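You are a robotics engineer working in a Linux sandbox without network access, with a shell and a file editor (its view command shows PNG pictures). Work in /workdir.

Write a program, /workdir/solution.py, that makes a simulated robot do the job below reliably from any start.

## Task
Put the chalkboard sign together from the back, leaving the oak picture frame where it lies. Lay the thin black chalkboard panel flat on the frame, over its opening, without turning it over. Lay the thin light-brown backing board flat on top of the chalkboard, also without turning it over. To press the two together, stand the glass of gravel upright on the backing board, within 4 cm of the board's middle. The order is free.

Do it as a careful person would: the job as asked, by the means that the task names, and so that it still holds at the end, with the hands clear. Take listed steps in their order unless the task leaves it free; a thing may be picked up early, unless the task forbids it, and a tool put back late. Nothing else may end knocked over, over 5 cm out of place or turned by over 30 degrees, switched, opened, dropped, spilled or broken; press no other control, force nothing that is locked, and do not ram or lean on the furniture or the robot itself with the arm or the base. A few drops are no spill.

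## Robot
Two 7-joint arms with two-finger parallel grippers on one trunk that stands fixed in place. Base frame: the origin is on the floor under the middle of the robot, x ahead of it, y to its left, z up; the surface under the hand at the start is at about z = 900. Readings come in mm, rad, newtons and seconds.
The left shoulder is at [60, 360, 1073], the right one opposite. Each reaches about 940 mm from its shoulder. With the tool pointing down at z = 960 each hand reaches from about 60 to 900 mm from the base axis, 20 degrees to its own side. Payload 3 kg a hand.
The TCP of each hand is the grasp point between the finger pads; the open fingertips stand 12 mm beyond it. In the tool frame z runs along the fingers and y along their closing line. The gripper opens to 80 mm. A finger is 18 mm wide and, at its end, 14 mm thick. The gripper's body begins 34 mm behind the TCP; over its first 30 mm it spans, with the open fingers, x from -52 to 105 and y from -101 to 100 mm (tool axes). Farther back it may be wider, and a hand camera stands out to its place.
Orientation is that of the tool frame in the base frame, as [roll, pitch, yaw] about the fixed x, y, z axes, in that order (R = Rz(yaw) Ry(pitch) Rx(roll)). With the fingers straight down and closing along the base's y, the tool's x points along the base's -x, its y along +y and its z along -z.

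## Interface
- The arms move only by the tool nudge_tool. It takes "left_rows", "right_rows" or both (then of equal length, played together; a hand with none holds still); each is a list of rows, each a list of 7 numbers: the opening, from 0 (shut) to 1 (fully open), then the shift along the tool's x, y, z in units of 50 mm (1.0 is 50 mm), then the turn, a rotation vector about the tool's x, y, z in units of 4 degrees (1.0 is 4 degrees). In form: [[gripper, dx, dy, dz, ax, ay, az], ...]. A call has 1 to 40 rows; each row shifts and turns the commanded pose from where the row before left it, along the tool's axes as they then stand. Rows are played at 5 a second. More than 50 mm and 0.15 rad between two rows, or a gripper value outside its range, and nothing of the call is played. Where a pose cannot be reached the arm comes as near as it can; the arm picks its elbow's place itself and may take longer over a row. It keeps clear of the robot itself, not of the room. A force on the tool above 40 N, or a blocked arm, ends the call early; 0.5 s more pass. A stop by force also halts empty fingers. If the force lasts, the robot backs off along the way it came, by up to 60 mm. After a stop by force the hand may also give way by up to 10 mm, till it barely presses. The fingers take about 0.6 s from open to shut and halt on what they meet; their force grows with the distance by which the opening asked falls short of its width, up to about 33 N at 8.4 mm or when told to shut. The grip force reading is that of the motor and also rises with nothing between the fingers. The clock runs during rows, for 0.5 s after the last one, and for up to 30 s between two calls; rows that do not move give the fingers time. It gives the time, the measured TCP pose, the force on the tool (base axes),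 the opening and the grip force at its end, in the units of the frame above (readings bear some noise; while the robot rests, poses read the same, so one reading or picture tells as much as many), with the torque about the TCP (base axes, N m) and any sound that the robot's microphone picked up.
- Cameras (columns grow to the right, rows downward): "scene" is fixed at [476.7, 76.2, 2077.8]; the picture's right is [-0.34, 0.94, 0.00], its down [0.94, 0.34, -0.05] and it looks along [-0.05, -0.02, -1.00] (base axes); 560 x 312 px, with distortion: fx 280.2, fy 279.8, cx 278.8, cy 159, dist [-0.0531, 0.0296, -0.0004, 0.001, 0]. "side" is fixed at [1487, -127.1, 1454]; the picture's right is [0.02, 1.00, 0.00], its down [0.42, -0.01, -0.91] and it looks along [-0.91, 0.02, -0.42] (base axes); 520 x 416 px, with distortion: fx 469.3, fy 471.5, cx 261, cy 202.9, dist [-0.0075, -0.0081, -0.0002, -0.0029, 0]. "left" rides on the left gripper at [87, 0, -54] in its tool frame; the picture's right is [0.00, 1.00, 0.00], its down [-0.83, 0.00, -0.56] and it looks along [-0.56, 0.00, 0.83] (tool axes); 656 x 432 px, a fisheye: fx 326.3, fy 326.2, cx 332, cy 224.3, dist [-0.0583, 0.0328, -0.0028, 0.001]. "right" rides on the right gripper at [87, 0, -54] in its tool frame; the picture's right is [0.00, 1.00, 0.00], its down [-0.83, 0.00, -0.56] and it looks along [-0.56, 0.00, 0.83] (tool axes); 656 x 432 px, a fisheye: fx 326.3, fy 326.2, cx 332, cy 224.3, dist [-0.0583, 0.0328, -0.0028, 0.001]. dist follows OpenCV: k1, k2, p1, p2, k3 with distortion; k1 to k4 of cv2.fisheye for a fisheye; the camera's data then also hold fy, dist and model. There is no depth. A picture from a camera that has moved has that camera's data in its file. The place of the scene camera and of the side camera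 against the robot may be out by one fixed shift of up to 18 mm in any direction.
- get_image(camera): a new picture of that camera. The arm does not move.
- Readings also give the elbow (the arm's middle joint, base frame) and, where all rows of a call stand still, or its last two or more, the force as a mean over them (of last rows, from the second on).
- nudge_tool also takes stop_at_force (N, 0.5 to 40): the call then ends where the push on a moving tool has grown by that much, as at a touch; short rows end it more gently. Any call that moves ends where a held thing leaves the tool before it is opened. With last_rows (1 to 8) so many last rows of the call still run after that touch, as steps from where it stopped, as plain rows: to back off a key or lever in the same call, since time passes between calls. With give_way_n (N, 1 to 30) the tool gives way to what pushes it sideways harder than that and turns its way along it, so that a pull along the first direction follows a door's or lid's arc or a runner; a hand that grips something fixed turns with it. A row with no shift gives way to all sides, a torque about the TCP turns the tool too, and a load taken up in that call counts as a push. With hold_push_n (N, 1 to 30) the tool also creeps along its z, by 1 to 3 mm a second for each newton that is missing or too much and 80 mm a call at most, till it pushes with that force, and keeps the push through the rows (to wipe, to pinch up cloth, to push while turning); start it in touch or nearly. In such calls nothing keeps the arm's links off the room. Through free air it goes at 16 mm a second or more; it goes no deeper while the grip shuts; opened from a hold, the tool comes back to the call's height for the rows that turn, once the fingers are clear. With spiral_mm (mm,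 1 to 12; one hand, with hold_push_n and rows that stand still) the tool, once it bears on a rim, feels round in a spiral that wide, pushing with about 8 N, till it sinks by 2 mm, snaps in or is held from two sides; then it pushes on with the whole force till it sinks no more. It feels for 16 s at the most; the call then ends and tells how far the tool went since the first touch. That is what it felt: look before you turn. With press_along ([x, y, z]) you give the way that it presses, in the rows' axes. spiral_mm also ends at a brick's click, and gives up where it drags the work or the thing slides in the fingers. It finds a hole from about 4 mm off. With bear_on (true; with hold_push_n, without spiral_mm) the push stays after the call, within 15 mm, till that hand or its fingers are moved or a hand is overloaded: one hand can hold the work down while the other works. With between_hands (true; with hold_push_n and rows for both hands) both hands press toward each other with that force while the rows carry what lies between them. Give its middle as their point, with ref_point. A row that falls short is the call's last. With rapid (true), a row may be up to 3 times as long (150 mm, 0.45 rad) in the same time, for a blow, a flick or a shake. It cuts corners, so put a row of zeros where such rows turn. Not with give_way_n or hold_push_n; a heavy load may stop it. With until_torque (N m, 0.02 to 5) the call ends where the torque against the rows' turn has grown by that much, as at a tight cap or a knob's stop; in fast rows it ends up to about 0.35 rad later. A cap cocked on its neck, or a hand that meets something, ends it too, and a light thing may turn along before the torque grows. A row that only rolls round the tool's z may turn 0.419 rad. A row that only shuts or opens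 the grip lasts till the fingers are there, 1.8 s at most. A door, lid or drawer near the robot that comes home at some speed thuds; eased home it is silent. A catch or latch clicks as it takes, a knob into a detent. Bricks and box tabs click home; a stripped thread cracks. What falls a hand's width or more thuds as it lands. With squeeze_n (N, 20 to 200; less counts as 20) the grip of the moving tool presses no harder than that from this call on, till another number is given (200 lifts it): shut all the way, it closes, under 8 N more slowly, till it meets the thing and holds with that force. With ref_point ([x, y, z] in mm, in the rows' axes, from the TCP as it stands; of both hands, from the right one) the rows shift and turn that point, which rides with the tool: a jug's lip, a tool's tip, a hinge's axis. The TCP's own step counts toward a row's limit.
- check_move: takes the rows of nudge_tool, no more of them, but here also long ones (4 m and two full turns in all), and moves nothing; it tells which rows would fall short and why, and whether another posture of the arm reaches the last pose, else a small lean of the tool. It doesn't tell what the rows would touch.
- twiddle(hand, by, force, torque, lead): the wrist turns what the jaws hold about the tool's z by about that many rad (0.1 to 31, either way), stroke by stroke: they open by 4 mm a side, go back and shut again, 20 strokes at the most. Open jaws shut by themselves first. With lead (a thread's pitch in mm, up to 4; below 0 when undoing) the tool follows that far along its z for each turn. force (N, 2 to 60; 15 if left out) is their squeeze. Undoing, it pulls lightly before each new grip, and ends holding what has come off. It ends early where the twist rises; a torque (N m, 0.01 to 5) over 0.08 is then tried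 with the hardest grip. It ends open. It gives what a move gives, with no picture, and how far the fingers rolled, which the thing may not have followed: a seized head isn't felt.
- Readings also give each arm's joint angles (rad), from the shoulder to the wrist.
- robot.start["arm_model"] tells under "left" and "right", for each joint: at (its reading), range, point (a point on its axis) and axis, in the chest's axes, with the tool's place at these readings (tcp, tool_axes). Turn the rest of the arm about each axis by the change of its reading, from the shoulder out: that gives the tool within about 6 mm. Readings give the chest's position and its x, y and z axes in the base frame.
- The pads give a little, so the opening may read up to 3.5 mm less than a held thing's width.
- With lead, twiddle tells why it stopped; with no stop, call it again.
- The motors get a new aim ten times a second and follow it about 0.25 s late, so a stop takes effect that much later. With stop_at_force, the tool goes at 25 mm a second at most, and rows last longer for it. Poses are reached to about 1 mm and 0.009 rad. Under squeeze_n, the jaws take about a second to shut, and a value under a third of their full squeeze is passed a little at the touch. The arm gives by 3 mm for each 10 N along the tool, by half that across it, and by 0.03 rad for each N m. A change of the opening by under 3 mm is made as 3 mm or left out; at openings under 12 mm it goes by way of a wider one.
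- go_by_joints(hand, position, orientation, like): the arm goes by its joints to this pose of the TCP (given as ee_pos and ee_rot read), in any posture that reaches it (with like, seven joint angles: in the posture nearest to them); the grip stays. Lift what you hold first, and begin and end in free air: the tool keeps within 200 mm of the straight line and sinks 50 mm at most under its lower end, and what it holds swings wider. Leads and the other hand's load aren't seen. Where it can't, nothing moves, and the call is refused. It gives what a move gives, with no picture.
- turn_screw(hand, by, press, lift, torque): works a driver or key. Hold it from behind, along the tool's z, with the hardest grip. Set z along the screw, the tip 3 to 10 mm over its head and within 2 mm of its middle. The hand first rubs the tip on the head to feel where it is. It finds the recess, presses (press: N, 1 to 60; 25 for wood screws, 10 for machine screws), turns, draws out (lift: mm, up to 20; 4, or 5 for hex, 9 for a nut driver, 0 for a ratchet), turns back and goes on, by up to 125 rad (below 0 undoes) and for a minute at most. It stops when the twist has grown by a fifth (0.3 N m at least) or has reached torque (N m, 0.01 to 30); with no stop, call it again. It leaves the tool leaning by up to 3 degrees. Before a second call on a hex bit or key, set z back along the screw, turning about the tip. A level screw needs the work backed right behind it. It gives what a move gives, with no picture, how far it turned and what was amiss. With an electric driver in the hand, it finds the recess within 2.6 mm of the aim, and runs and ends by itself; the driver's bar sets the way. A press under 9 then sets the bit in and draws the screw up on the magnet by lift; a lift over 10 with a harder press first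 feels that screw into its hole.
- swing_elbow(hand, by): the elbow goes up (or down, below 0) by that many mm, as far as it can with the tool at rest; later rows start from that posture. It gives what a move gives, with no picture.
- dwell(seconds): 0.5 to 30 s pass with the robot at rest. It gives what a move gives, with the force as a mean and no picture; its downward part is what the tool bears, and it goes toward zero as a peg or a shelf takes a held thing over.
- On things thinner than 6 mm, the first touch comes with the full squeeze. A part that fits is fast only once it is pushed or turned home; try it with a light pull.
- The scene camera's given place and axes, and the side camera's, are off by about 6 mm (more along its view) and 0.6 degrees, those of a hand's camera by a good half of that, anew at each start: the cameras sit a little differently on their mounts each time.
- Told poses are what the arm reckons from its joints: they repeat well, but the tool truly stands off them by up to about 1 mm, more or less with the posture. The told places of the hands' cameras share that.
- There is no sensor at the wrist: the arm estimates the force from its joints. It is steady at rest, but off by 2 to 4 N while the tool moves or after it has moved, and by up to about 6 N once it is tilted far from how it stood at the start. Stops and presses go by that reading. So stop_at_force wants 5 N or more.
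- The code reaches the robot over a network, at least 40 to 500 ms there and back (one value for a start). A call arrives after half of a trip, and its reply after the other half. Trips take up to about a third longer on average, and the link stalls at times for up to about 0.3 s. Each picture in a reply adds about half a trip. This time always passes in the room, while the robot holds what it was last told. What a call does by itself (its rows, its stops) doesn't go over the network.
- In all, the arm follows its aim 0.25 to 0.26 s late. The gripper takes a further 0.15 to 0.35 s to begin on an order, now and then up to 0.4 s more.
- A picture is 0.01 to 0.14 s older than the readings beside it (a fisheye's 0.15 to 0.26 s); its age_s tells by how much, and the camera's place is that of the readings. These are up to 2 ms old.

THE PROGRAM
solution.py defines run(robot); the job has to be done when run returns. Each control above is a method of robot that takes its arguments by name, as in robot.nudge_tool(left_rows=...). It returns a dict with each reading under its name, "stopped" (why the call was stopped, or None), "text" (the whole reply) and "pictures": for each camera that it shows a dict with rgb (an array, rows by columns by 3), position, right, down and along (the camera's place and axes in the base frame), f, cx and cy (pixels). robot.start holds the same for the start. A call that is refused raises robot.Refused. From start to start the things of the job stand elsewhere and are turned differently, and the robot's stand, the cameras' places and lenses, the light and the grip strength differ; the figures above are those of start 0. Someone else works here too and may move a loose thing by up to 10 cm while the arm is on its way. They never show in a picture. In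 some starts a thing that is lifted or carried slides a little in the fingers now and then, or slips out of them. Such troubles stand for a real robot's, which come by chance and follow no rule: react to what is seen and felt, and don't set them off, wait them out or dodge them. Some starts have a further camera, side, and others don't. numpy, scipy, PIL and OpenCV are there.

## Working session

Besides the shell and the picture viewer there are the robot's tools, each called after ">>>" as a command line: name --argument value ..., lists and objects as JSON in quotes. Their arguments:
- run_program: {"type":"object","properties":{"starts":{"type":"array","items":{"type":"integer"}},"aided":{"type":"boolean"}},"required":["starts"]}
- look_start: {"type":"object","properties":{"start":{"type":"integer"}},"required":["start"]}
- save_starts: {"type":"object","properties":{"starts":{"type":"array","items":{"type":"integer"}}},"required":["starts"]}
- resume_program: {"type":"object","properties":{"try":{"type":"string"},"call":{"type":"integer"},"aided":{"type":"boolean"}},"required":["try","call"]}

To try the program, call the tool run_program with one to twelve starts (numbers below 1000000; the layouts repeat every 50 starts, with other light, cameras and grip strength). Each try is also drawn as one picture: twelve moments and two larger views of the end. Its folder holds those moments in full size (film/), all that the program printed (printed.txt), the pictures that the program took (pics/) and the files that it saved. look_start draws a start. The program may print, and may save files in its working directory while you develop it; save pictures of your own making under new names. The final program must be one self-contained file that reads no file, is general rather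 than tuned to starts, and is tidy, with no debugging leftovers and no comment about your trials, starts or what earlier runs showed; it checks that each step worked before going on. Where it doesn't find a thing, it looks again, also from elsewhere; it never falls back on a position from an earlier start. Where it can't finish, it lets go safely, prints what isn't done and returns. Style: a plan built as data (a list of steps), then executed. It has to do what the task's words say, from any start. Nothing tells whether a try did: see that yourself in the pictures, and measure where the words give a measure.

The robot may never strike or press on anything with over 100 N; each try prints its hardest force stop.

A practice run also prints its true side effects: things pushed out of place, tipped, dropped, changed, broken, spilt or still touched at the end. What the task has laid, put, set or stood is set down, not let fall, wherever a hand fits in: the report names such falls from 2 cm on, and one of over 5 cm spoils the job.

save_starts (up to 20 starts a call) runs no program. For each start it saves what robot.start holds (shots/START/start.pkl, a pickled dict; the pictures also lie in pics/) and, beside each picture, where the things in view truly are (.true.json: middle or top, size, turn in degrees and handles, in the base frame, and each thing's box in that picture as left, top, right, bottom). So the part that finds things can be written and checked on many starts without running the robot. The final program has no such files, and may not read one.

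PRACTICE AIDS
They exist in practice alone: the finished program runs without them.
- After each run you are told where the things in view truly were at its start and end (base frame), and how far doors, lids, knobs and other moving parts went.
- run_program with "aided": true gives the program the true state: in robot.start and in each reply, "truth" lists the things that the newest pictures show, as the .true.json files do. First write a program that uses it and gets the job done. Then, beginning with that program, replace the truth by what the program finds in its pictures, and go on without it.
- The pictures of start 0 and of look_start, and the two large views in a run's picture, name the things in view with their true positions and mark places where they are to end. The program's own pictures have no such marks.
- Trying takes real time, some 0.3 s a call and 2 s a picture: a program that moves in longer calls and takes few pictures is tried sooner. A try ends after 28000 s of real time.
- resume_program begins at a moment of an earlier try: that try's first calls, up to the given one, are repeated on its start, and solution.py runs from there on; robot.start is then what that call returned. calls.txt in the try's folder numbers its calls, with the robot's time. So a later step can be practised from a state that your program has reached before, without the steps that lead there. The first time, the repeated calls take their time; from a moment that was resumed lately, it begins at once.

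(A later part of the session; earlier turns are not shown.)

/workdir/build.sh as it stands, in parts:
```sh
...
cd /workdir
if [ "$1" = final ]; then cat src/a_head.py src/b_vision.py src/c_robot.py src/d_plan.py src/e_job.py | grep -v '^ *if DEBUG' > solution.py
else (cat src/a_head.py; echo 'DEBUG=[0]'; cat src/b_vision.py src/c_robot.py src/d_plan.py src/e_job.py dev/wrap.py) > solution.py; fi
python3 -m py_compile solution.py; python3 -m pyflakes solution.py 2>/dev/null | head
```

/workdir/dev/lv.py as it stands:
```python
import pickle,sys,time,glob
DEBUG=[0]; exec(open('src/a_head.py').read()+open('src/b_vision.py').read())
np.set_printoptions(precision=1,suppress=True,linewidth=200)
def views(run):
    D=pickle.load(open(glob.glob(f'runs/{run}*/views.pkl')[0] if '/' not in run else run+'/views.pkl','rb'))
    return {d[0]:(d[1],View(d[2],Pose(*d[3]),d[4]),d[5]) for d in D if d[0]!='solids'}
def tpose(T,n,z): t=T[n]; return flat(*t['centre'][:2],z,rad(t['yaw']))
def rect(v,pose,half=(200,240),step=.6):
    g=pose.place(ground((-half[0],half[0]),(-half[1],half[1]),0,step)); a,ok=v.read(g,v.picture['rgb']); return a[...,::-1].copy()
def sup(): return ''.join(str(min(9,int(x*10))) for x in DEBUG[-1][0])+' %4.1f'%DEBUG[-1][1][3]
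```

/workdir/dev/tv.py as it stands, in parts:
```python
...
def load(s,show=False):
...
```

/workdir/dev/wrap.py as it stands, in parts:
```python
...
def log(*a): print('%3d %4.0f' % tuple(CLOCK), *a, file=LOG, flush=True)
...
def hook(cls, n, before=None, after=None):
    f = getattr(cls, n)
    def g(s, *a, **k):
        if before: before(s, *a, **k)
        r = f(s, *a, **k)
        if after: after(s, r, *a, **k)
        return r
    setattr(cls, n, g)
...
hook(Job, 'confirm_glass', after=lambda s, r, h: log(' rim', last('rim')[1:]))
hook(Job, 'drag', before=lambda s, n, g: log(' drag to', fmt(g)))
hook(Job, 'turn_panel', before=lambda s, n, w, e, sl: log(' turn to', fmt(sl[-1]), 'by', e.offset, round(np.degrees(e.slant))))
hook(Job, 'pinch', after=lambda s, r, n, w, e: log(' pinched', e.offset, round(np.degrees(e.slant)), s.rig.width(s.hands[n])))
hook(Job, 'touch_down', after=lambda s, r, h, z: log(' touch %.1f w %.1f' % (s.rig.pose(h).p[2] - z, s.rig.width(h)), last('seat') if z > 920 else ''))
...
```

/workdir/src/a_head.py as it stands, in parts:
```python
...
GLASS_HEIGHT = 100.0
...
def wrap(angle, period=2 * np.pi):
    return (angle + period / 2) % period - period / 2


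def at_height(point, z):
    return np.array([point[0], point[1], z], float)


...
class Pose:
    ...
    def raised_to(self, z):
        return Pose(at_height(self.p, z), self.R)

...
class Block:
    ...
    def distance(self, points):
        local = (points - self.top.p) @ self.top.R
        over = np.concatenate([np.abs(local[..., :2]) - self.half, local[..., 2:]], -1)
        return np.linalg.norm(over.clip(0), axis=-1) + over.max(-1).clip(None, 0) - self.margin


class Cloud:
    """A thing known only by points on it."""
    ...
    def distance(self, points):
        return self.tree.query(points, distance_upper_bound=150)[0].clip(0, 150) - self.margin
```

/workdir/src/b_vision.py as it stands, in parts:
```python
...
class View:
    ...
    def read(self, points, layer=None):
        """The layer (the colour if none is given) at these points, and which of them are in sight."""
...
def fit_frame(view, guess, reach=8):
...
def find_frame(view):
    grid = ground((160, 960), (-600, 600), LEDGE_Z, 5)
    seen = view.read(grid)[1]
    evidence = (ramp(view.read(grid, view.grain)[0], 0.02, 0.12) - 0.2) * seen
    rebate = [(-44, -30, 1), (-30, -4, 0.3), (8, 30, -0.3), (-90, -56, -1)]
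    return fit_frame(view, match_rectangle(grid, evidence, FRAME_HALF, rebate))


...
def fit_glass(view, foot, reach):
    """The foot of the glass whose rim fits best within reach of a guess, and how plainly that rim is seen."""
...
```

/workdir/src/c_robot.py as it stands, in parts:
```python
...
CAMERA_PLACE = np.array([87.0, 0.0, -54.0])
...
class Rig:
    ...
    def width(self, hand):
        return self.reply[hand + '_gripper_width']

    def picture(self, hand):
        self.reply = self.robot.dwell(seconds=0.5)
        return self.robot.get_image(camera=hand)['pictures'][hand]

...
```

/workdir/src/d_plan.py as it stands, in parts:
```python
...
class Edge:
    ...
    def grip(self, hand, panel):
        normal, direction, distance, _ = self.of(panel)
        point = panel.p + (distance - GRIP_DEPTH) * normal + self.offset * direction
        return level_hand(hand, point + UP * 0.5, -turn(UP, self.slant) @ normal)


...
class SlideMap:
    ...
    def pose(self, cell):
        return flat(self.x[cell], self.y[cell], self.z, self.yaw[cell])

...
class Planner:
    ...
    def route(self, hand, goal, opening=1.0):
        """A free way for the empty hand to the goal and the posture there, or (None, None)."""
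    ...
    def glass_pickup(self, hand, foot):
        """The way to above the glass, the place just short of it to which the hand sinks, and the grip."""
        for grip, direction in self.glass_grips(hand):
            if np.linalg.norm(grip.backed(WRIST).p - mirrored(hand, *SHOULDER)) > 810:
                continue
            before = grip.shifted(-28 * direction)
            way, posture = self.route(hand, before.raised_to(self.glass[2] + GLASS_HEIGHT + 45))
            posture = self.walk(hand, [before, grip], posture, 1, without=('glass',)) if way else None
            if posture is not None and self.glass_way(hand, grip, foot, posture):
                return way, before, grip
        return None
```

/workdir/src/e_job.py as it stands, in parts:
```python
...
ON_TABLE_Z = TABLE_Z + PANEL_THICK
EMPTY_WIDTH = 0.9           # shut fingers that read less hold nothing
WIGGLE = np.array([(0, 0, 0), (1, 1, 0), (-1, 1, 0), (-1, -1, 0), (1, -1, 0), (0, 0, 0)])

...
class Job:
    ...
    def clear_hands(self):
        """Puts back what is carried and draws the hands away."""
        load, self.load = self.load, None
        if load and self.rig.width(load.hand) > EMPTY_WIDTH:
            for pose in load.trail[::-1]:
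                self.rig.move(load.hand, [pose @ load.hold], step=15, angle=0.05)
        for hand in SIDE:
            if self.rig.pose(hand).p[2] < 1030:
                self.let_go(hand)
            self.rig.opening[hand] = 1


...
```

>>> resume_program --try "015_start65" --call 166 --aided true

```text
start 65: the program crashed; ended at 303 s after 1 calls; force stops 0; side effects: none; picture: runs/016_start65/film.png
truly, at the start (base frame, mm): chalkboard panel middle [408.0, 535.0, 901.0], turned 2.0 degrees; oak picture frame middle [578.0, 55.0, 921.0], turned 86.0 degrees; backing board middle [420.0, -350.0, 901.0], turned 180.0 degrees; glass of gravel middle [889.0, 110.0, 950.0], turned -171.0 degrees; cordless glue gun middle [743.0, 342.0, 1025.0], turned -14.0 degrees; glue gun trigger middle [721.0, 348.0, 1038.0], slid to -0.0 (shut 0.0, open 14.0); battery pack middle [696.0, 354.0, 923.0], turned -14.0 degrees; cotton rag middle [617.0, -422.0, 907.0], its own corners [[573.0, -335.0, 907.0], [582.0, -538.0, 909.0], [694.0, -510.0, 901.0], [643.0, -308.0, 901.0]], 44% lying open; lettering sheet middle [805.0, -412.0, 900.0], its own corners [[669.0, -300.0, 900.0], [662.0, -515.0, 900.0], [941.0, -525.0, 900.0], [948.0, -309.0, 900.0]], 100% lying open; staple gun lever middle [932.0, -296.0, 911.0], turned to -0.0 degrees (shut 0.0, open 25.0)
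truly, at the end (base frame, mm): chalkboard panel middle [578.0, 55.0, 938.0], turned -93.0 degrees; oak picture frame middle [578.0, 55.0, 921.0], turned 86.0 degrees; backing board middle [579.0, 54.0, 940.0], turned -93.0 degrees; glass of gravel middle [853.0, 102.0, 950.0], turned -171.0 degrees; glue gun trigger middle [721.0, 348.0, 1038.0], slid to -0.0 (shut 0.0, open 14.0); cordless glue gun middle [743.0, 342.0, 1025.0], turned -14.0 degrees; battery pack middle [696.0, 354.0, 923.0], turned -14.0 degrees; staple gun lever middle [932.0, -296.0, 911.0], turned to -0.0 degrees (shut 0.0, open 25.0); staple gun middle [1004.0, -288.0, 911.0], turned -90.0 degrees
truly, parts that move: glue gun trigger slides from 0 (shut) to 14 (open) mm: -0 at the start, -0 to -0 on the way, -0 at the end; staple gun lever turns from 0 (shut) to 25 (open) degrees: -0 at the start, -0 to -0 on the way, -0 at the end
time: 302.7
left_ee_pos: [848.4, 104.3, 1042.3]
left_ee_rot: [-3.135, 0.438, 2.854]
left_contact_force: [-1.7, -1.7, 0.3]
left_ft_torque: [0.23, 0.0, -0.21]
left_gripper_width: 34.2
left_finger_force: 0.0
left_joint angles: [0.422, 0.742, -0.162, 1.197, 0.143, 0.775, -0.042]
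left_elbow: [315.1, 259.9, 1251.0]
right_ee_pos: [527.7, -293.4, 1335.9]
right_ee_rot: [3.06, -0.426, -3.107]
right_contact_force: [1.2, -0.3, -0.7]
right_ft_torque: [0.17, 0.13, 0.18]
right_gripper_width: 79.8
right_finger_force: 0.0
right_joint angles: [0.648, 0.19, -0.682, 1.129, 0.22, 2.286, 0.04]
right_elbow: [188.7, -328.1, 1371.1]
left joints allow a turn about the tool's z of: [4.014, -2.269]
chest position: [-0.1, 0.2, 1073.2]
chest axes: [[1.0, 0.0, 0.0], [0.0, 1.0, 0.0], [0.0, 0.0, 1.0]]
stopped in row 3 (left hand): the held thing left the tool; the commanded pose is now the measured one
Traceback (most recent call last):
  File "solution.py", line 6, in run
    print(r['time'],r['left_gripper_width'],r['left_finger_force'],r['left_ee_pos'],r['left_ee_rot'],[t for t in r['truth'] if 'glass' in t['name']])
          ~^^^^^^^^
KeyError: 'time'
```

```bash
cd /workdir; cat > dev/tg2.py <<'EOF'
exec(open('dev/lv.py').read())
ims=[]
for r,ks in (('runs/015_start71',(174,)),('runs/015_start50',None),('runs/015_start56',None),('runs/015_start65',(160,))):
    V=views(r); k=(ks or sorted(V)[-2:])[0]; h,v,T=V[k]; g=at_height(T['glass of gravel']['centre'],900); print(k,g, v.camera.p, fit_glass(v,g,40),fit_glass(v,g,6))
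    ims.append(v.picture['rgb'][...,::-1])
cv2.imwrite('v/a.png',cv2.resize(np.vstack([np.hstack(ims[:2]),np.hstack(ims[2:])]),None,fx=.75,fy=.75,interpolation=cv2.INTER_AREA))
EOF
python3 dev/tg2.py
```

```text
174 [908.  22. 900.] [ 794.    69.4 1019. ] (array([939.5,  19.5, 900. ]), np.float32(0.2875184)) (array([909.5,  22. , 900. ]), np.float32(0.057185207))
163 [818.  54. 900.] [ 707.5  101.7 1084.1] (array([821.5,  54.5, 900. ]), np.float32(0.5924723)) (array([821.5,  54.5, 900. ]), np.float32(0.5924723))
156 [ 622. -273.  900.] [ 497.8 -291.1 1082.8] (array([ 621.5, -273. ,  900. ]), np.float32(0.69893426)) (array([ 621.5, -273. ,  900. ]), np.float32(0.69893426))
160 [889. 110. 900.] [ 758.2  149.4 1062.4] (array([889. , 111.5, 900. ]), np.float32(0.5589234)) (array([889. , 111.5, 900. ]), np.float32(0.5589234))
```

View /workdir/v/a.png

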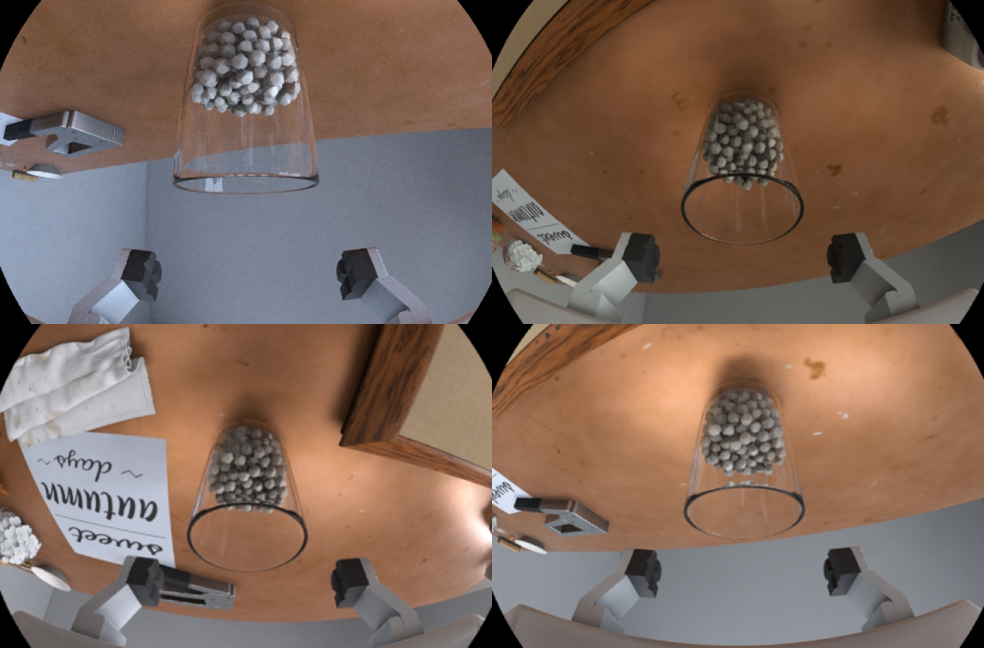

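```bash
cd /workdir; cat > dev/ed.py <<'EOF'
def sub(f,a,b,n=1):
    s=open(f).read(); assert s.count(a)>=1,(f,a); open(f,'w').write(s.replace(a,b) if n==0 else s.replace(a,b,n))
A,V,C,P,J,W=['src/a_head.py','src/b_vision.py','src/c_robot.py','src/d_plan.py','src/e_job.py','dev/wrap.py']
EOF
python3 - <<'EOF'
exec(open('dev/ed.py').read())
sub(P,'''            way, posture = self.route(hand, before.raised_to(self.glass[2] + GLASS_HEIGHT + 45))''','''            over_rim = max(45, 70 - grip.R[2] @ CAMERA_PLACE)
            way, posture = self.route(hand, before.raised_to(self.glass[2] + GLASS_HEIGHT + over_rim))''')
sub(C,'''    def picture(self, hand):''','''    def holds(self, hand):
        """Whether the shut fingers, given time to settle, press on something."""
        self.reply = self.robot.dwell(seconds=1.5)
        return self.width(hand) > 0.8 and self.reply[hand + '_finger_force'] > 5

    def picture(self, hand):''')
sub(J,'''        if load and self.rig.width(load.hand) > EMPTY_WIDTH:''','''        if load and self.rig.holds(load.hand):''')
sub(J,'''EMPTY_WIDTH = 0.9           # shut fingers that read less hold nothing
''','')
sub(W,'''hook(Job, 'drag',''','''hook(Rig, 'holds', after=lambda s, r, h: log(' holds', r, s.width(h), s.reply[h + '_finger_force']))
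hook(Job, 'drag',''')
sub(W,'''round(np.degrees(e.slant)), s.rig.width(s.hands[n]))''','''round(np.degrees(e.slant)), s.rig.width(s.hands[n]), s.rig.reply[s.hands[n] + '_finger_force'])''')
EOF
./build.sh dev
```

```text
(no output)
```

>>> run_program --starts '[65,58,66,70,73,76,77,79]' --aided true

```text
start 65: the program ran to its end; ended at 403 s after 212 calls; force stops 0; side effects: none; picture: runs/017_start65/film.png
truly, at the start (base frame, mm): chalkboard panel middle [408.0, 535.0, 901.0], turned 2.0 degrees; oak picture frame middle [578.0, 55.0, 921.0], turned 86.0 degrees; backing board middle [420.0, -350.0, 901.0], turned 180.0 degrees; glass of gravel middle [889.0, 110.0, 950.0], turned -171.0 degrees; cordless glue gun middle [743.0, 342.0, 1025.0], turned -14.0 degrees; glue gun trigger middle [721.0, 348.0, 1038.0], slid to -0.0 (shut 0.0, open 14.0); battery pack middle [696.0, 354.0, 923.0], turned -14.0 degrees; cotton rag middle [617.0, -422.0, 907.0], its own corners [[573.0, -335.0, 907.0], [582.0, -538.0, 909.0], [694.0, -510.0, 901.0], [643.0, -308.0, 901.0]], 44% lying open; lettering sheet middle [805.0, -412.0, 900.0], its own corners [[669.0, -300.0, 900.0], [662.0, -515.0, 900.0], [941.0, -525.0, 900.0], [948.0, -309.0, 900.0]], 100% lying open; staple gun lever middle [932.0, -296.0, 911.0], turned to -0.0 degrees (shut 0.0, open 25.0)
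truly, at the end (base frame, mm): chalkboard panel middle [579.0, 55.0, 938.0], turned -93.0 degrees; oak picture frame middle [578.0, 55.0, 921.0], turned 86.0 degrees; backing board middle [578.0, 55.0, 940.0], turned -94.0 degrees; glass of gravel middle [579.0, 54.0, 991.0], turned -171.0 degrees; cordless glue gun middle [743.0, 342.0, 1025.0], turned -14.0 degrees; glue gun trigger middle [721.0, 348.0, 1038.0], slid to -0.0 (shut 0.0, open 14.0); battery pack middle [696.0, 354.0, 923.0], turned -14.0 degrees
truly, parts that move: glue gun trigger slides from 0 (shut) to 14 (open) mm: -0 at the start, -0 to -0 on the way, -0 at the end; staple gun lever turns from 0 (shut) to 25 (open) degrees: -0 at the start, -0 to -0 on the way, -0 at the end; glue gun switch slides from 0 (shut) to 11 (open) mm: 11 at the start, 11 to 11 on the way, 11 at the end
Could not slide the chalkboard to the table's edge: the chalkboard lies elsewhere now
The sign is put together and the glass stands on it.

start 58: the program ran to its end; ended at 327 s after 175 calls; force stops 0; side effects: none; picture: runs/017_start58/film.png
truly, at the start (base frame, mm): chalkboard panel middle [434.0, 365.0, 901.0], turned 93.0 degrees; oak picture frame middle [444.0, -8.0, 921.0], turned -3.0 degrees; backing board middle [420.0, -400.0, 901.0], turned -180.0 degrees; glass of gravel middle [736.0, 134.0, 950.0], turned -104.0 degrees; cotton rag middle [617.0, -472.0, 907.0], its own corners [[573.0, -385.0, 907.0], [582.0, -588.0, 909.0], [694.0, -560.0, 901.0], [643.0, -358.0, 901.0]], 44% lying open; cordless glue gun middle [743.0, 293.0, 1025.0], turned -14.0 degrees; glue gun trigger middle [721.0, 298.0, 1038.0], slid to -0.0 (shut 0.0, open 14.0); lettering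 sheet middle [805.0, -462.0, 900.0], its own corners [[669.0, -349.0, 900.0], [662.0, -565.0, 900.0], [941.0, -574.0, 900.0], [948.0, -359.0, 900.0]], 100% lying open; battery pack middle [696.0, 304.0, 923.0], turned -14.0 degrees; chalk marker middle [639.0, -670.0, 908.0], turned 2.0 degrees; masking tape middle [550.0, -695.0, 912.0], turned -70.0 degrees; staple gun lever middle [932.0, -346.0, 911.0], turned to -0.0 degrees (shut 0.0, open 25.0); pencil middle [665.0, -685.0, 904.0], turned 86.0 degrees
truly, at the end (base frame, mm): chalkboard panel middle [444.0, -8.0, 938.0], turned -3.0 degrees; oak picture frame middle [444.0, -8.0, 921.0], turned -3.0 degrees; backing board middle [445.0, -10.0, 940.0], turned 177.0 degrees; glass of gravel middle [444.0, -7.0, 991.0], turned -104.0 degrees; cordless glue gun middle [743.0, 293.0, 1025.0], turned -14.0 degrees; glue gun trigger middle [721.0, 298.0, 1038.0], slid to -0.0 (shut 0.0, open 14.0); battery pack middle [696.0, 304.0, 923.0], turned -14.0 degrees
truly, parts that move: glue gun trigger slides from 0 (shut) to 14 (open) mm: -0 at the start, -0 to -0 on the way, -0 at the end; staple gun lever turns from 0 (shut) to 25 (open) degrees: -0 at the start, -0 to -0 on the way, -0 at the end; glue gun switch slides from 0 (shut) to 11 (open) mm: 11 at the start, 11 to 11 on the way, 11 at the end
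The sign is put together and the glass stands on it.

start 66: the program ran to its end; ended at 318 s after 177 calls; force stops 0; side effects: none; picture: runs/017_start66/film.png
truly, at the start (base frame, mm): chalkboard panel middle [505.0, 422.0, 901.0], turned -179.0 degrees; oak picture frame middle [534.0, -22.0, 921.0], turned -73.0 degrees; backing board middle [470.0, -400.0, 901.0], turned -180.0 degrees; glass of gravel middle [877.0, 7.0, 950.0], turned -96.0 degrees; cordless glue gun middle [793.0, 293.0, 1025.0], turned -14.0 degrees; glue gun trigger middle [771.0, 298.0, 1038.0], slid to -0.0 (shut 0.0, open 14.0); battery pack middle [746.0, 304.0, 923.0], turned -14.0 degrees; cotton rag middle [667.0, -472.0, 907.0], its own corners [[623.0, -385.0, 907.0], [632.0, -588.0, 909.0], [744.0, -560.0, 901.0], [693.0, -358.0, 901.0]], 44% lying open; lettering sheet middle [855.0, -462.0, 900.0], its own corners [[719.0, -349.0, 900.0], [712.0, -565.0, 900.0], [991.0, -574.0, 900.0], [998.0, -359.0, 900.0]], 100% lying open; chalk marker middle [689.0, -670.0, 908.0], turned 2.0 degrees
truly, at the end (base frame, mm): chalkboard panel middle [534.0, -23.0, 938.0], turned 106.0 degrees; oak picture frame middle [534.0, -22.0, 921.0], turned -73.0 degrees; backing board middle [535.0, -23.0, 940.0], turned -73.0 degrees; glass of gravel middle [535.0, -23.0, 991.0], turned -95.0 degrees; cordless glue gun middle [793.0, 293.0, 1025.0], turned -14.0 degrees; glue gun trigger middle [771.0, 298.0, 1038.0], slid to -0.0 (shut 0.0, open 14.0)
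truly, parts that move: glue gun trigger slides from 0 (shut) to 14 (open) mm: -0 at the start, -0 to -0 on the way, -0 at the end; glue gun switch slides from 0 (shut) to 11 (open) mm: 11 at the start, 11 to 11 on the way, 11 at the end; staple gun lever turns from 0 (shut) to 25 (open) degrees: -0 at the start, -0 to -0 on the way, -0 at the end
The sign is put together and the glass stands on it.

start 70: the program ran to its end; ended at 427 s after 197 calls; force stops 0; side effects: none; picture: runs/017_start70/film.png
truly, at the start (base frame, mm): chalkboard panel middle [459.0, 370.0, 901.0], turned 172.0 degrees; oak picture frame middle [626.0, 5.0, 921.0], turned 90.0 degrees; backing board middle [420.0, -400.0, 901.0], turned -180.0 degrees; glass of gravel middle [924.0, -164.0, 950.0], turned 23.0 degrees; cordless glue gun middle [743.0, 293.0, 1025.0], turned -14.0 degrees; glue gun trigger middle [721.0, 298.0, 1038.0], slid to -0.0 (shut 0.0, open 14.0); cotton rag middle [617.0, -472.0, 907.0], its own corners [[573.0, -385.0, 907.0], [582.0, -588.0, 909.0], [694.0, -560.0, 901.0], [643.0, -358.0, 901.0]], 44% lying open; battery pack middle [696.0, 304.0, 923.0], turned -14.0 degrees; masking tape middle [550.0, -695.0, 912.0], turned -70.0 degrees; chalk marker middle [639.0, -670.0, 908.0], turned 2.0 degrees; lettering sheet middle [805.0, -462.0, 900.0], its own corners [[669.0, -349.0, 900.0], [662.0, -565.0, 900.0], [941.0, -574.0, 900.0], [948.0, -359.0, 900.0]], 100% lying open; pencil middle [665.0, -685.0, 904.0], turned 86.0 degrees; berry sprig middle [392.0, -751.0, 912.0], turned -20.0 degrees; marker cap middle [643.0, -723.0, 909.0], turned 2.0 degrees
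truly, at the end (base frame, mm): chalkboard panel middle [625.0, 6.0, 938.0], turned 90.0 degrees; oak picture frame middle [626.0, 5.0, 921.0], turned 90.0 degrees; backing board middle [625.0, 6.0, 940.0], turned -90.0 degrees; glass of gravel middle [626.0, 8.0, 991.0], turned 23.0 degrees; cordless glue gun middle [743.0, 293.0, 1025.0], turned -14.0 degrees; glue gun trigger middle [721.0, 298.0, 1038.0], slid to -0.0 (shut 0.0, open 14.0); battery pack middle [696.0, 304.0, 923.0], turned -14.0 degrees
truly, parts that move: glue gun trigger slides from 0 (shut) to 14 (open) mm: -0 at the start, -0 to -0 on the way, -0 at the end; glue gun switch slides from 0 (shut) to 11 (open) mm: 11 at the start, 11 to 11 on the way, 11 at the end; staple gun lever turns from 0 (shut) to 25 (open) degrees: -0 at the start, -0 to -0 on the way, -0 at the end
The sign is put together and the glass stands on it.

start 73: the program ran to its end; ended at 334 s after 178 calls; force stops 0; side effects: none; picture: runs/017_start73/film.png
truly, at the start (base frame, mm): chalkboard panel middle [389.0, 396.0, 901.0], turned -178.0 degrees; oak picture frame middle [416.0, -63.0, 921.0], turned -83.0 degrees; backing board middle [355.0, -466.0, 901.0], turned 2.0 degrees; glass of gravel middle [591.0, -330.0, 950.0], turned 48.0 degrees; cordless glue gun middle [693.0, 242.0, 1025.0], turned -14.0 degrees; glue gun trigger middle [671.0, 248.0, 1038.0], slid to -0.0 (shut 0.0, open 14.0); cotton rag middle [567.0, -522.0, 907.0], its own corners [[523.0, -435.0, 907.0], [532.0, -638.0, 909.0], [644.0, -610.0, 901.0], [593.0, -408.0, 901.0]], 44% lying open; battery pack middle [646.0, 254.0, 923.0], turned -14.0 degrees
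truly, at the end (base frame, mm): chalkboard panel middle [416.0, -63.0, 938.0], turned 97.0 degrees; oak picture frame middle [416.0, -63.0, 921.0], turned -83.0 degrees; backing board middle [416.0, -64.0, 940.0], turned 97.0 degrees; glass of gravel middle [418.0, -64.0, 991.0], turned 48.0 degrees; cordless glue gun middle [693.0, 242.0, 1025.0], turned -14.0 degrees; glue gun trigger middle [671.0, 248.0, 1038.0], slid to -0.0 (shut 0.0, open 14.0); battery pack middle [646.0, 254.0, 923.0], turned -14.0 degrees
truly, parts that move: glue gun trigger slides from 0 (shut) to 14 (open) mm: -0 at the start, -0 to -0 on the way, -0 at the end; glue gun switch slides from 0 (shut) to 11 (open) mm: 11 at the start, 11 to 11 on the way, 11 at the end; staple gun lever turns from 0 (shut) to 25 (open) degrees: -0 at the start, -0 to -0 on the way, -0 at the end
The sign is put together and the glass stands on it.

start 76: the program ran to its end; ended at 337 s after 186 calls; force stops 0; side effects: none; picture: runs/017_start76/film.png
truly, at the start (base frame, mm): chalkboard panel middle [400.0, 446.0, 901.0], turned -6.0 degrees; oak picture frame middle [582.0, 28.0, 921.0], turned -85.0 degrees; backing board middle [370.0, -350.0, 901.0], turned -180.0 degrees; glass of gravel middle [902.0, -33.0, 950.0], turned 52.0 degrees; cotton rag middle [567.0, -422.0, 907.0], its own corners [[523.0, -335.0, 907.0], [532.0, -538.0, 909.0], [644.0, -510.0, 901.0], [593.0, -308.0, 901.0]], 44% lying open; cordless glue gun middle [693.0, 343.0, 1025.0], turned -14.0 degrees; glue gun trigger middle [671.0, 348.0, 1038.0], slid to -0.0 (shut 0.0, open 14.0); lettering sheet middle [755.0, -412.0, 900.0], its own corners [[619.0, -299.0, 900.0], [612.0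, -515.0, 900.0], [891.0, -524.0, 900.0], [898.0, -309.0, 900.0]], 100% lying open; chalk marker middle [589.0, -620.0, 908.0], turned 2.0 degrees; battery pack middle [646.0, 354.0, 923.0], turned -14.0 degrees; staple gun lever middle [882.0, -296.0, 911.0], turned to -0.0 degrees (shut 0.0, open 25.0); masking tape middle [500.0, -645.0, 912.0], turned -70.0 degrees; pencil middle [615.0, -635.0, 904.0], turned 86.0 degrees; silk dahlia middle [694.0, -640.0, 921.0], turned -70.0 degrees; marker cap middle [593.0, -673.0, 909.0], turned 2.0 degrees
truly, at the end (base frame, mm): chalkboard panel middle [583.0, 28.0, 938.0], turned -85.0 degrees; oak picture frame middle [582.0, 28.0, 921.0], turned -85.0 degrees; backing board middle [581.0, 28.0, 940.0], turned -85.0 degrees; glass of gravel middle [585.0, 25.0, 991.0], turned 50.0 degrees; cordless glue gun middle [693.0, 343.0, 1025.0], turned -14.0 degrees; glue gun trigger middle [671.0, 348.0, 1038.0], slid to -0.0 (shut 0.0, open 14.0); battery pack middle [646.0, 354.0, 923.0], turned -14.0 degrees; cotton rag middle [567.0, -422.0, 907.0], its own corners [[523.0, -335.0, 907.0], [532.0, -538.0, 909.0], [644.0, -510.0, 901.0], [593.0, -308.0, 901.0]], 44% lying open
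truly, parts that move: glue gun trigger slides from 0 (shut) to 14 (open) mm: -0 at the start, -0 to -0 on the way, -0 at the end; staple gun lever turns from 0 (shut) to 25 (open) degrees: -0 at the start, -0 to -0 on the way, -0 at the end; glue gun switch slides from 0 (shut) to 11 (open) mm: 11 at the start, 11 to 11 on the way, 11 at the end
The sign is put together and the glass stands on it.

start 77: the program ran to its end; ended at 369 s after 208 calls; force stops 0; side effects: none; picture: runs/017_start77/film.png
truly, at the start (base frame, mm): chalkboard panel middle [370.0, 460.0, 901.0], turned 0.0 degrees; oak picture frame middle [430.0, 50.0, 921.0], turned 0.0 degrees; backing board middle [370.0, -350.0, 901.0], turned 180.0 degrees; glass of gravel middle [888.0, 60.0, 950.0], turned -108.0 degrees; cordless glue gun middle [693.0, 342.0, 1025.0], turned -14.0 degrees; glue gun switch middle [654.0, 379.0, 1088.0], slid to 11.0 (shut 0.0, open 11.0); glue gun trigger middle [671.0, 348.0, 1038.0], slid to -0.0 (shut 0.0, open 14.0); battery pack middle [646.0, 354.0, 923.0], turned -14.0 degrees; cotton rag middle [567.0, -422.0, 907.0], its own corners [[523.0, -335.0, 907.0], [532.0, -538.0, 909.0], [644.0, -510.0, 901.0], [593.0, -308.0, 901.0]], 44% lying open; lettering sheet middle [755.0, -412.0, 900.0], its own corners [[619.0, -300.0, 900.0], [612.0, -515.0, 900.0], [891.0, -525.0, 900.0], [898.0, -309.0, 900.0]], 100% lying open; staple gun lever middle [882.0, -296.0, 911.0], turned to -0.0 degrees (shut 0.0, open 25.0)
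truly, at the end (base frame, mm): chalkboard panel middle [430.0, 50.0, 938.0], turned 0.0 degrees; oak picture frame middle [430.0, 50.0, 921.0], turned 0.0 degrees; backing board middle [431.0, 50.0, 940.0], turned 180.0 degrees; glass of gravel middle [431.0, 51.0, 991.0], turned -107.0 degrees; glue gun switch middle [654.0, 379.0, 1088.0], slid to 11.0 (shut 0.0, open 11.0); cordless glue gun middle [693.0, 342.0, 1025.0], turned -14.0 degrees; glue gun trigger middle [671.0, 348.0, 1038.0], slid to -0.0 (shut 0.0, open 14.0); battery pack middle [646.0, 354.0, 923.0], turned -14.0 degrees
truly, parts that move: glue gun switch slides from 0 (shut) to 11 (open) mm: 11 at the start, 11 to 11 on the way, 11 at the end; glue gun trigger slides from 0 (shut) to 14 (open) mm: -0 at the start, -0 to -0 on the way, -0 at the end; staple gun lever turns from 0 (shut) to 25 (open) degrees: -0 at the start, -0 to -0 on the way, -0 at the end
Could not lay the backing board on the frame: there is no free way to carry the backing board
The sign is put together and the glass stands on it.

start 79: the program ran to its end; ended at 355 s after 183 calls; force stops 0; side effects: none; picture: runs/017_start79/film.png
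truly, at the start (base frame, mm): chalkboard panel middle [420.0, 410.0, 901.0], turned 0.0 degrees; oak picture frame middle [631.0, -13.0, 921.0], turned -177.0 degrees; backing board middle [420.0, -400.0, 901.0], turned 180.0 degrees; glass of gravel middle [899.0, -178.0, 950.0], turned -19.0 degrees; cordless glue gun middle [743.0, 292.0, 1025.0], turned -14.0 degrees; glue gun trigger middle [721.0, 298.0, 1038.0], slid to -0.0 (shut 0.0, open 14.0); cotton rag middle [617.0, -472.0, 907.0], its own corners [[573.0, -385.0, 907.0], [582.0, -588.0, 909.0], [694.0, -560.0, 901.0], [643.0, -358.0, 901.0]], 44% lying open; battery pack middle [696.0, 304.0, 923.0], turned -14.0 degrees; masking tape middle [550.0, -695.0, 912.0], turned -70.0 degrees; chalk marker middle [639.0, -670.0, 908.0], turned 2.0 degrees; lettering sheet middle [805.0, -462.0, 900.0], its own corners [[669.0, -350.0, 900.0], [662.0, -565.0, 900.0], [941.0, -575.0, 900.0], [948.0, -359.0, 900.0]], 100% lying open
truly, at the end (base frame, mm): chalkboard panel middle [631.0, -13.0, 938.0], turned 3.0 degrees; oak picture frame middle [631.0, -13.0, 921.0], turned -177.0 degrees; backing board middle [632.0, -13.0, 940.0], turned -177.0 degrees; glass of gravel middle [634.0, -14.0, 991.0], turned -19.0 degrees; cordless glue gun middle [743.0, 292.0, 1025.0], turned -14.0 degrees; glue gun trigger middle [721.0, 298.0, 1038.0], slid to -0.0 (shut 0.0, open 14.0); battery pack middle [696.0, 304.0, 923.0], turned -14.0 degrees
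truly, parts that move: glue gun trigger slides from 0 (shut) to 14 (open) mm: -0 at the start, -0 to -0 on the way, -0 at the end; glue gun switch slides from 0 (shut) to 11 (open) mm: 11 at the start, 11 to 11 on the way, 11 at the end; staple gun lever turns from 0 (shut) to 25 (open) degrees: -0 at the start, -0 to -0 on the way, -0 at the end
The sign is put together and the glass stands on it.
```

```bash
cd /workdir; grep -E "SETBACK|stopped|holds" runs/017_*/log.txt | cut -c1-220
```

```text
runs/017_start65/log.txt: 30   46 SETBACK the chalkboard lies elsewhere now {'glue': 80, 'reach': 32}
runs/017_start77/log.txt:127  216 SETBACK there is no free way to carry the backing board {'load': 20, 'reach': 8}
runs/017_start77/log.txt:128  219  holds True 1.8 26.4
```

```bash
cd /workdir; sed -n 5,22p runs/017_start65/log.txt | cut -c1-130; echo; sed -n '/slide the backing/,/seat the backing/p' runs/017_start77/log.txt | cut -c1-130 | head -30; echo; grep -E "touch|seated| rim|hold" runs/017_start70/log.txt | cut -c1-130; grep -h " rim" runs/017*/log.txt;  grep -h " glass [lr]" runs/017*/log.txt | sed 's/0000[0-9]*//g;s/9999[0-9]*//g'|cut -c1-100
```

```text
 22   30 slide the chalkboard to the table's edge
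 25   34  panel [407.3 533.8] 1.9 err [-0.7 -1.2] -0.1 | z 901.0 tilt 0
 26   37  drag to [350. 568.] 1.9
 28   45  touch 15.4 w 80.0 
 30   46 SETBACK the chalkboard lies elsewhere now {'glue': 80, 'reach': 32}
 32   50 slide the chalkboard to the table's edge
 35   54  panel [455.2 478.5] 2.0 err [-0.8 -0.5] 0.0 | z 901.0 tilt 0
 35   54  drag to [350. 568.] 2.0
 37   63  touch 15.3 w 80.0 
 39   64  confirm 2.0 5099 err [-0.8 -0.5] 0.0 | z 901.0 tilt 0
 44   74  panel [349.6 567.2] 1.9 err [-0.4 -0.8] -0.1 | z 901.0 tilt 0
 44   74  turn to [350. 608.] -25.1 by -35 -15
 47   84  confirm 3.8 9198 err [-0.4 -0.8] -0.1 | z 901.0 tilt 0
 49   89  pinched -35 -15 2.2 42.2
 52   95 pick up the chalkboard
 55  104  confirm 4.5 9798 err [-2. -2.] -0.1 | z 901.0 tilt 0
 57  108  pinched 40 15 2.2 42.0
 62  114 lay the chalkboard on the frame

 86  146 slide the backing board to the table's edge
 89  148  panel [ 370.2 -350.8] 0.1 err [ 0.2 -0.8] 0.1 | z 901.0 tilt 0
 90  151  drag to [ 312. -392.] 0.1
 92  157  touch 15.1 w 80.0 
 94  158  confirm 3.6 6991 err [ 0.2 -0.8] 0.1 | z 901.0 tilt 0
 99  167  panel [ 314.4 -390.4] -0.3 err [ 0.4 -1.4] -0.3 | z 901.0 tilt 0
 99  167  turn to [ 300. -392.] -33.3 by -109.5 -15
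102  174  confirm 4.6 9986 err [ 0.4 -1.4] -0.3 | z 901.0 tilt 0
104  179  pinched -109.5 -15 1.8 26.9
107  186  turn to [ 300. -408.] -33.3 by 10 -15
110  190  confirm 3.0 9898 err [-1. -1.] 0.7 | z 901.0 tilt 0
112  195  pinched 10 -15 1.8 27.1
115  200 pick up the backing board
118  204  confirm 3.6 9999 err [-1. -2.] 0.7 | z 901.0 tilt 0
120  208  pinched 0 0 1.8 26.9
124  213 lay the backing board on the frame
127  216  frame left [429.5  50.3] 0.1 9899 err [-0.5  0.3] 0.1 | z 921.0 tilt 0
127  216 SETBACK there is no free way to carry the backing board {'load': 20, 'reach': 8}
128  219  holds True 1.8 26.4
133  227 slide the backing board to the table's edge
136  233  panel [ 301.9 -407. ] -33.6 err [ 0.9 -1. ] 0.4 | z 901.0 tilt 0
137  236 pick up the backing board
140  242  confirm 4.6 9999 err [ 0.9 -1. ] 0.4 | z 901.0 tilt 0
142  247  pinched 0 0 1.8 27.6
146  252 lay the backing board on the frame
149  255  frame left [429.6  50.2] 0.1 9999 err [-0.4  0.2] 0.1 | z 921.0 tilt 0
155  263  hold 3.5 9999 err [-1.  -1.1] -0.1 | z 1061.0 tilt 0 || expected err [ 1.7 -0.8] 0.1 | 
158  266  hold 0.3 9999 err [-0.7 -0.5] 0.1 | z 1005.0 tilt 15 || expected err [-0.6 -0.2] 0.1 | 
163  278  touch 16.8 w 0.0 None
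168  289 seat the backing board in the rebate

 28   54  touch 15.4 w 80.0 
 72  153  hold 3.7 8889 err [-1.4  0. ] 0.2 | z 1059.0 tilt 1 || expected err [0.  1.6] -0.2 | z
 75  157  hold 0.7 9989 err [-2.3 -0.4] -0.3 | z 1003.0 tilt 20 || expected err [-2.  -0.9] -0.2 |
 80  170  touch 19.0 w 0.0 None
 91  196  touch 16.3 w 80.0 ('seat', array([0.9, 1.3]), 0.13)
 97  209  seated ('seat', array([0.2, 1.4]), 0.15) err [-0.4 -1.7] -0.2 | z 938.0 tilt 0
103  223  touch 15.9 w 79.9 
138  298  hold 1.9 8978 err [-1.3  0.1] 0.2 | z 1055.0 tilt 1 || expected err [-2.9 -0.6] 0.2 | 
141  303  hold 1.6 9989 err [-1.1  0.3] -0.1 | z 1004.0 tilt 20 || expected err [-0.8  0.5] -0.4 |
146  316  touch 17.6 w 0.0 None
157  342  touch 17.5 w 80.0 ('seat', array([-0.7, -3.4]), 0.23)
164  358  touch 15.6 w 80.0 ('seat', array([ 0.8, -2.9]), -0.34)
171  373  touch 15.2 w 80.0 ('seat', array([-0.1, -1.8]), -0.39)
177  386  seated ('seat', array([-0.3, -0.8]), -0.38) err [-0.   0.6] -0.0 | z 940.0 tilt 0
183  394  rim (array([ 0., -1.]), 0.3)
161  295  rim (array([1., 3.]), 0.47)
198  376  rim (array([0.5, 2. ]), 0.64)
163  288  rim (array([1., 1.]), 0.38)
183  394  rim (array([ 0., -1.]), 0.3)
164  306  rim (array([2.5, 0. ]), 0.64)
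172  308  rim (array([0., 1.]), 0.57)
193  335  rim (array([ 2.5, -0.5]), 0.44)
169  326  rim (array([2., 1.]), 0.69)
154  271  glass left [736.  134.5 900. ] [0.56, 0.21] err [0.  0.5] -76.0 | z 950.0 tilt 0
158  287  glass right [734.5 132.5 900. ] [0.64, 0.10] err [-1.5 -1.5] -76.0 | z 950.0 tilt 0
174  324  glass right [443.  -8. 941.] [0.46, 0.15] err [-1. -1.] -76.0 | z 991.0 tilt 0
195  372  glass left [888.5 109.5 900. ] [0.6, 0.28] err [-0.5 -0.5] -9.0 | z 950.0 tilt 0
211  401  glass left [578.5  54.5 941. ] [0.54, 0.1] err [-0.5  0.5] -9.0 | z 991.0 tilt 0
160  284  glass left [877.5   6.  900. ] [0.76, 0.18] err [ 0.5 -1. ] -84.0 | z 950.0 tilt 0
176  315  glass left [534. -23. 941.] [0.54, 0.10] err [-1.  0.] -85.0 | z 991.0 tilt 0
180  390  glass right [ 922.5 -164.   900. ] [0.73, 0.11] err [-1.5  0. ] -23.0 | z 950.0 tilt 0
196  423  glass right [624.5   7.5 941. ] [0.46, 0.11] err [-1.5 -0.5] -23.0 | z 991.0 tilt 0
161  303  glass right [ 590. -332.  900.] [0.56, 0.09] err [-1. -2.] -48.0 | z 950.0 tilt 0
177  332  glass right [417.5 -65.5 941. ] [0.50, 0.1] err [-0.5 -1.5] -48.0 | z 991.0 tilt 0
169  305  glass right [902. -32. 900.] [0.6, 0.11] err [0. 1.] -52.0 | z 950.0 tilt 0
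185  335  glass right [585.  26. 941.] [0.43, 0.09] err [0. 1.] -50.0 | z 991.0 tilt 0
190  331  glass left [887.   59.5 900. ] [0.62, 0.27] err [-1.  -0.5] -72.0 | z 950.0 tilt 0
206  366  glass left [430.  52. 941.] [0.6, 0.18] err [-1.  1.] -73.0 | z 991.0 tilt 0
166  322  glass right [ 898.  -177.5  900. ] [0.62, 0.15] err [-1.   0.5] 19.0 | z 950.0 tilt 0
182  353  glass right [633. -13. 941.] [0.41, 0.14] err [-1.  1.] 19.0 | z 991.0 tilt 0
```

```bash
cd /workdir; cat > dev/tf.py <<'EOF'
exec(open('dev/lv.py').read())
import re
for r in sorted(glob.glob('runs/017*'))+sorted(glob.glob('runs/015*')):
    V=views(r); out=[]
    for l in open(r+'/log.txt'):
        m=re.match(r'\s*(\d+)\s+\d+\s+(hold|panel) ',l)
        if m and int(m[1]) in V and (m[2]=='hold' or 'z 93' in l or 'z 94' in l):
            h,v,T=V[int(m[1])]; f=tpose(T,'oak picture frame',921)
            a=fit_frame(v,f); s=sup()[:4]; b=find_frame(v)
            e=lambda x:'--' if not x else '%2.0f'%np.linalg.norm((x.pose.p-f.p)[:2])
            out.append(m[2][0]+e(a)+'/'+e(b))
    print(r[-2:],*out)
print(Cloud(np.empty((0,3)),3).distance(np.zeros((2,2,3))))
EOF
python3 dev/tf.py
```

```text
58 h--/-- h 1/-- p 1/ 1 p 1/ 2 h--/-- h--/-- p 1/ 1 p 1/ 1
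65 h--/-- h 1/-- p 1/ 1 p 1/ 1 p 1/ 1 p 1/ 1 h--/-- h--/-- p 1/ 1 p 1/ 1 p 1/ 1 p 1/ 1
66 h--/-- h 2/-- p 3/ 3 p 2/ 2 h--/-- h--/-- p 1/ 1 p 1/ 1
70 h--/-- h 1/-- p 1/ 1 p 1/ 1 h--/-- h--/-- p 1/ 1 p 1/ 1 p 1/ 1 p 1/ 1
73 h--/-- h 1/-- p 1/ 1 p 1/ 1 p 1/ 1 p 1/ 1 h--/-- h--/-- p 1/ 1 p 1/ 1
76 h--/-- h 1/-- p 2/ 2 p 2/ 2 h--/-- h 1/-- p 2/ 2 p 2/ 2 p 2/ 2 p 2/ 2
77 h--/-- h 1/-- p 0/ 0 p 0/ 0 h--/-- h--/-- p10/11 p 2/ 2 p 2/ 2
79 h--/-- h 0/-- p 0/ 0 p 0/ 0 p 1/ 1 h--/-- h 2/ 2 p 1/ 1 p 1/ 1 p 1/ 1
50 h--/-- h 1/-- p 1/ 1 p 1/ 1 h--/-- h--/-- p 2/ 2 p 2/ 2
56 h--/-- h 1/-- p 1/ 1 p 1/ 1 h--/-- h--/-- p 4/ 4 p 4/ 4 p 4/ 4
65 h--/-- h 1/-- p 1/ 1 p 1/ 1 h--/-- h--/-- p 1/ 1 p 1/ 1
71 h--/-- h 2/-- p 1/ 1 p 1/ 1 p 1/-- h--/-- h--/-- p 1/ 1 p 1/ 1 p 1/ 1
[[147. 147.]
 [147. 147.]]
```

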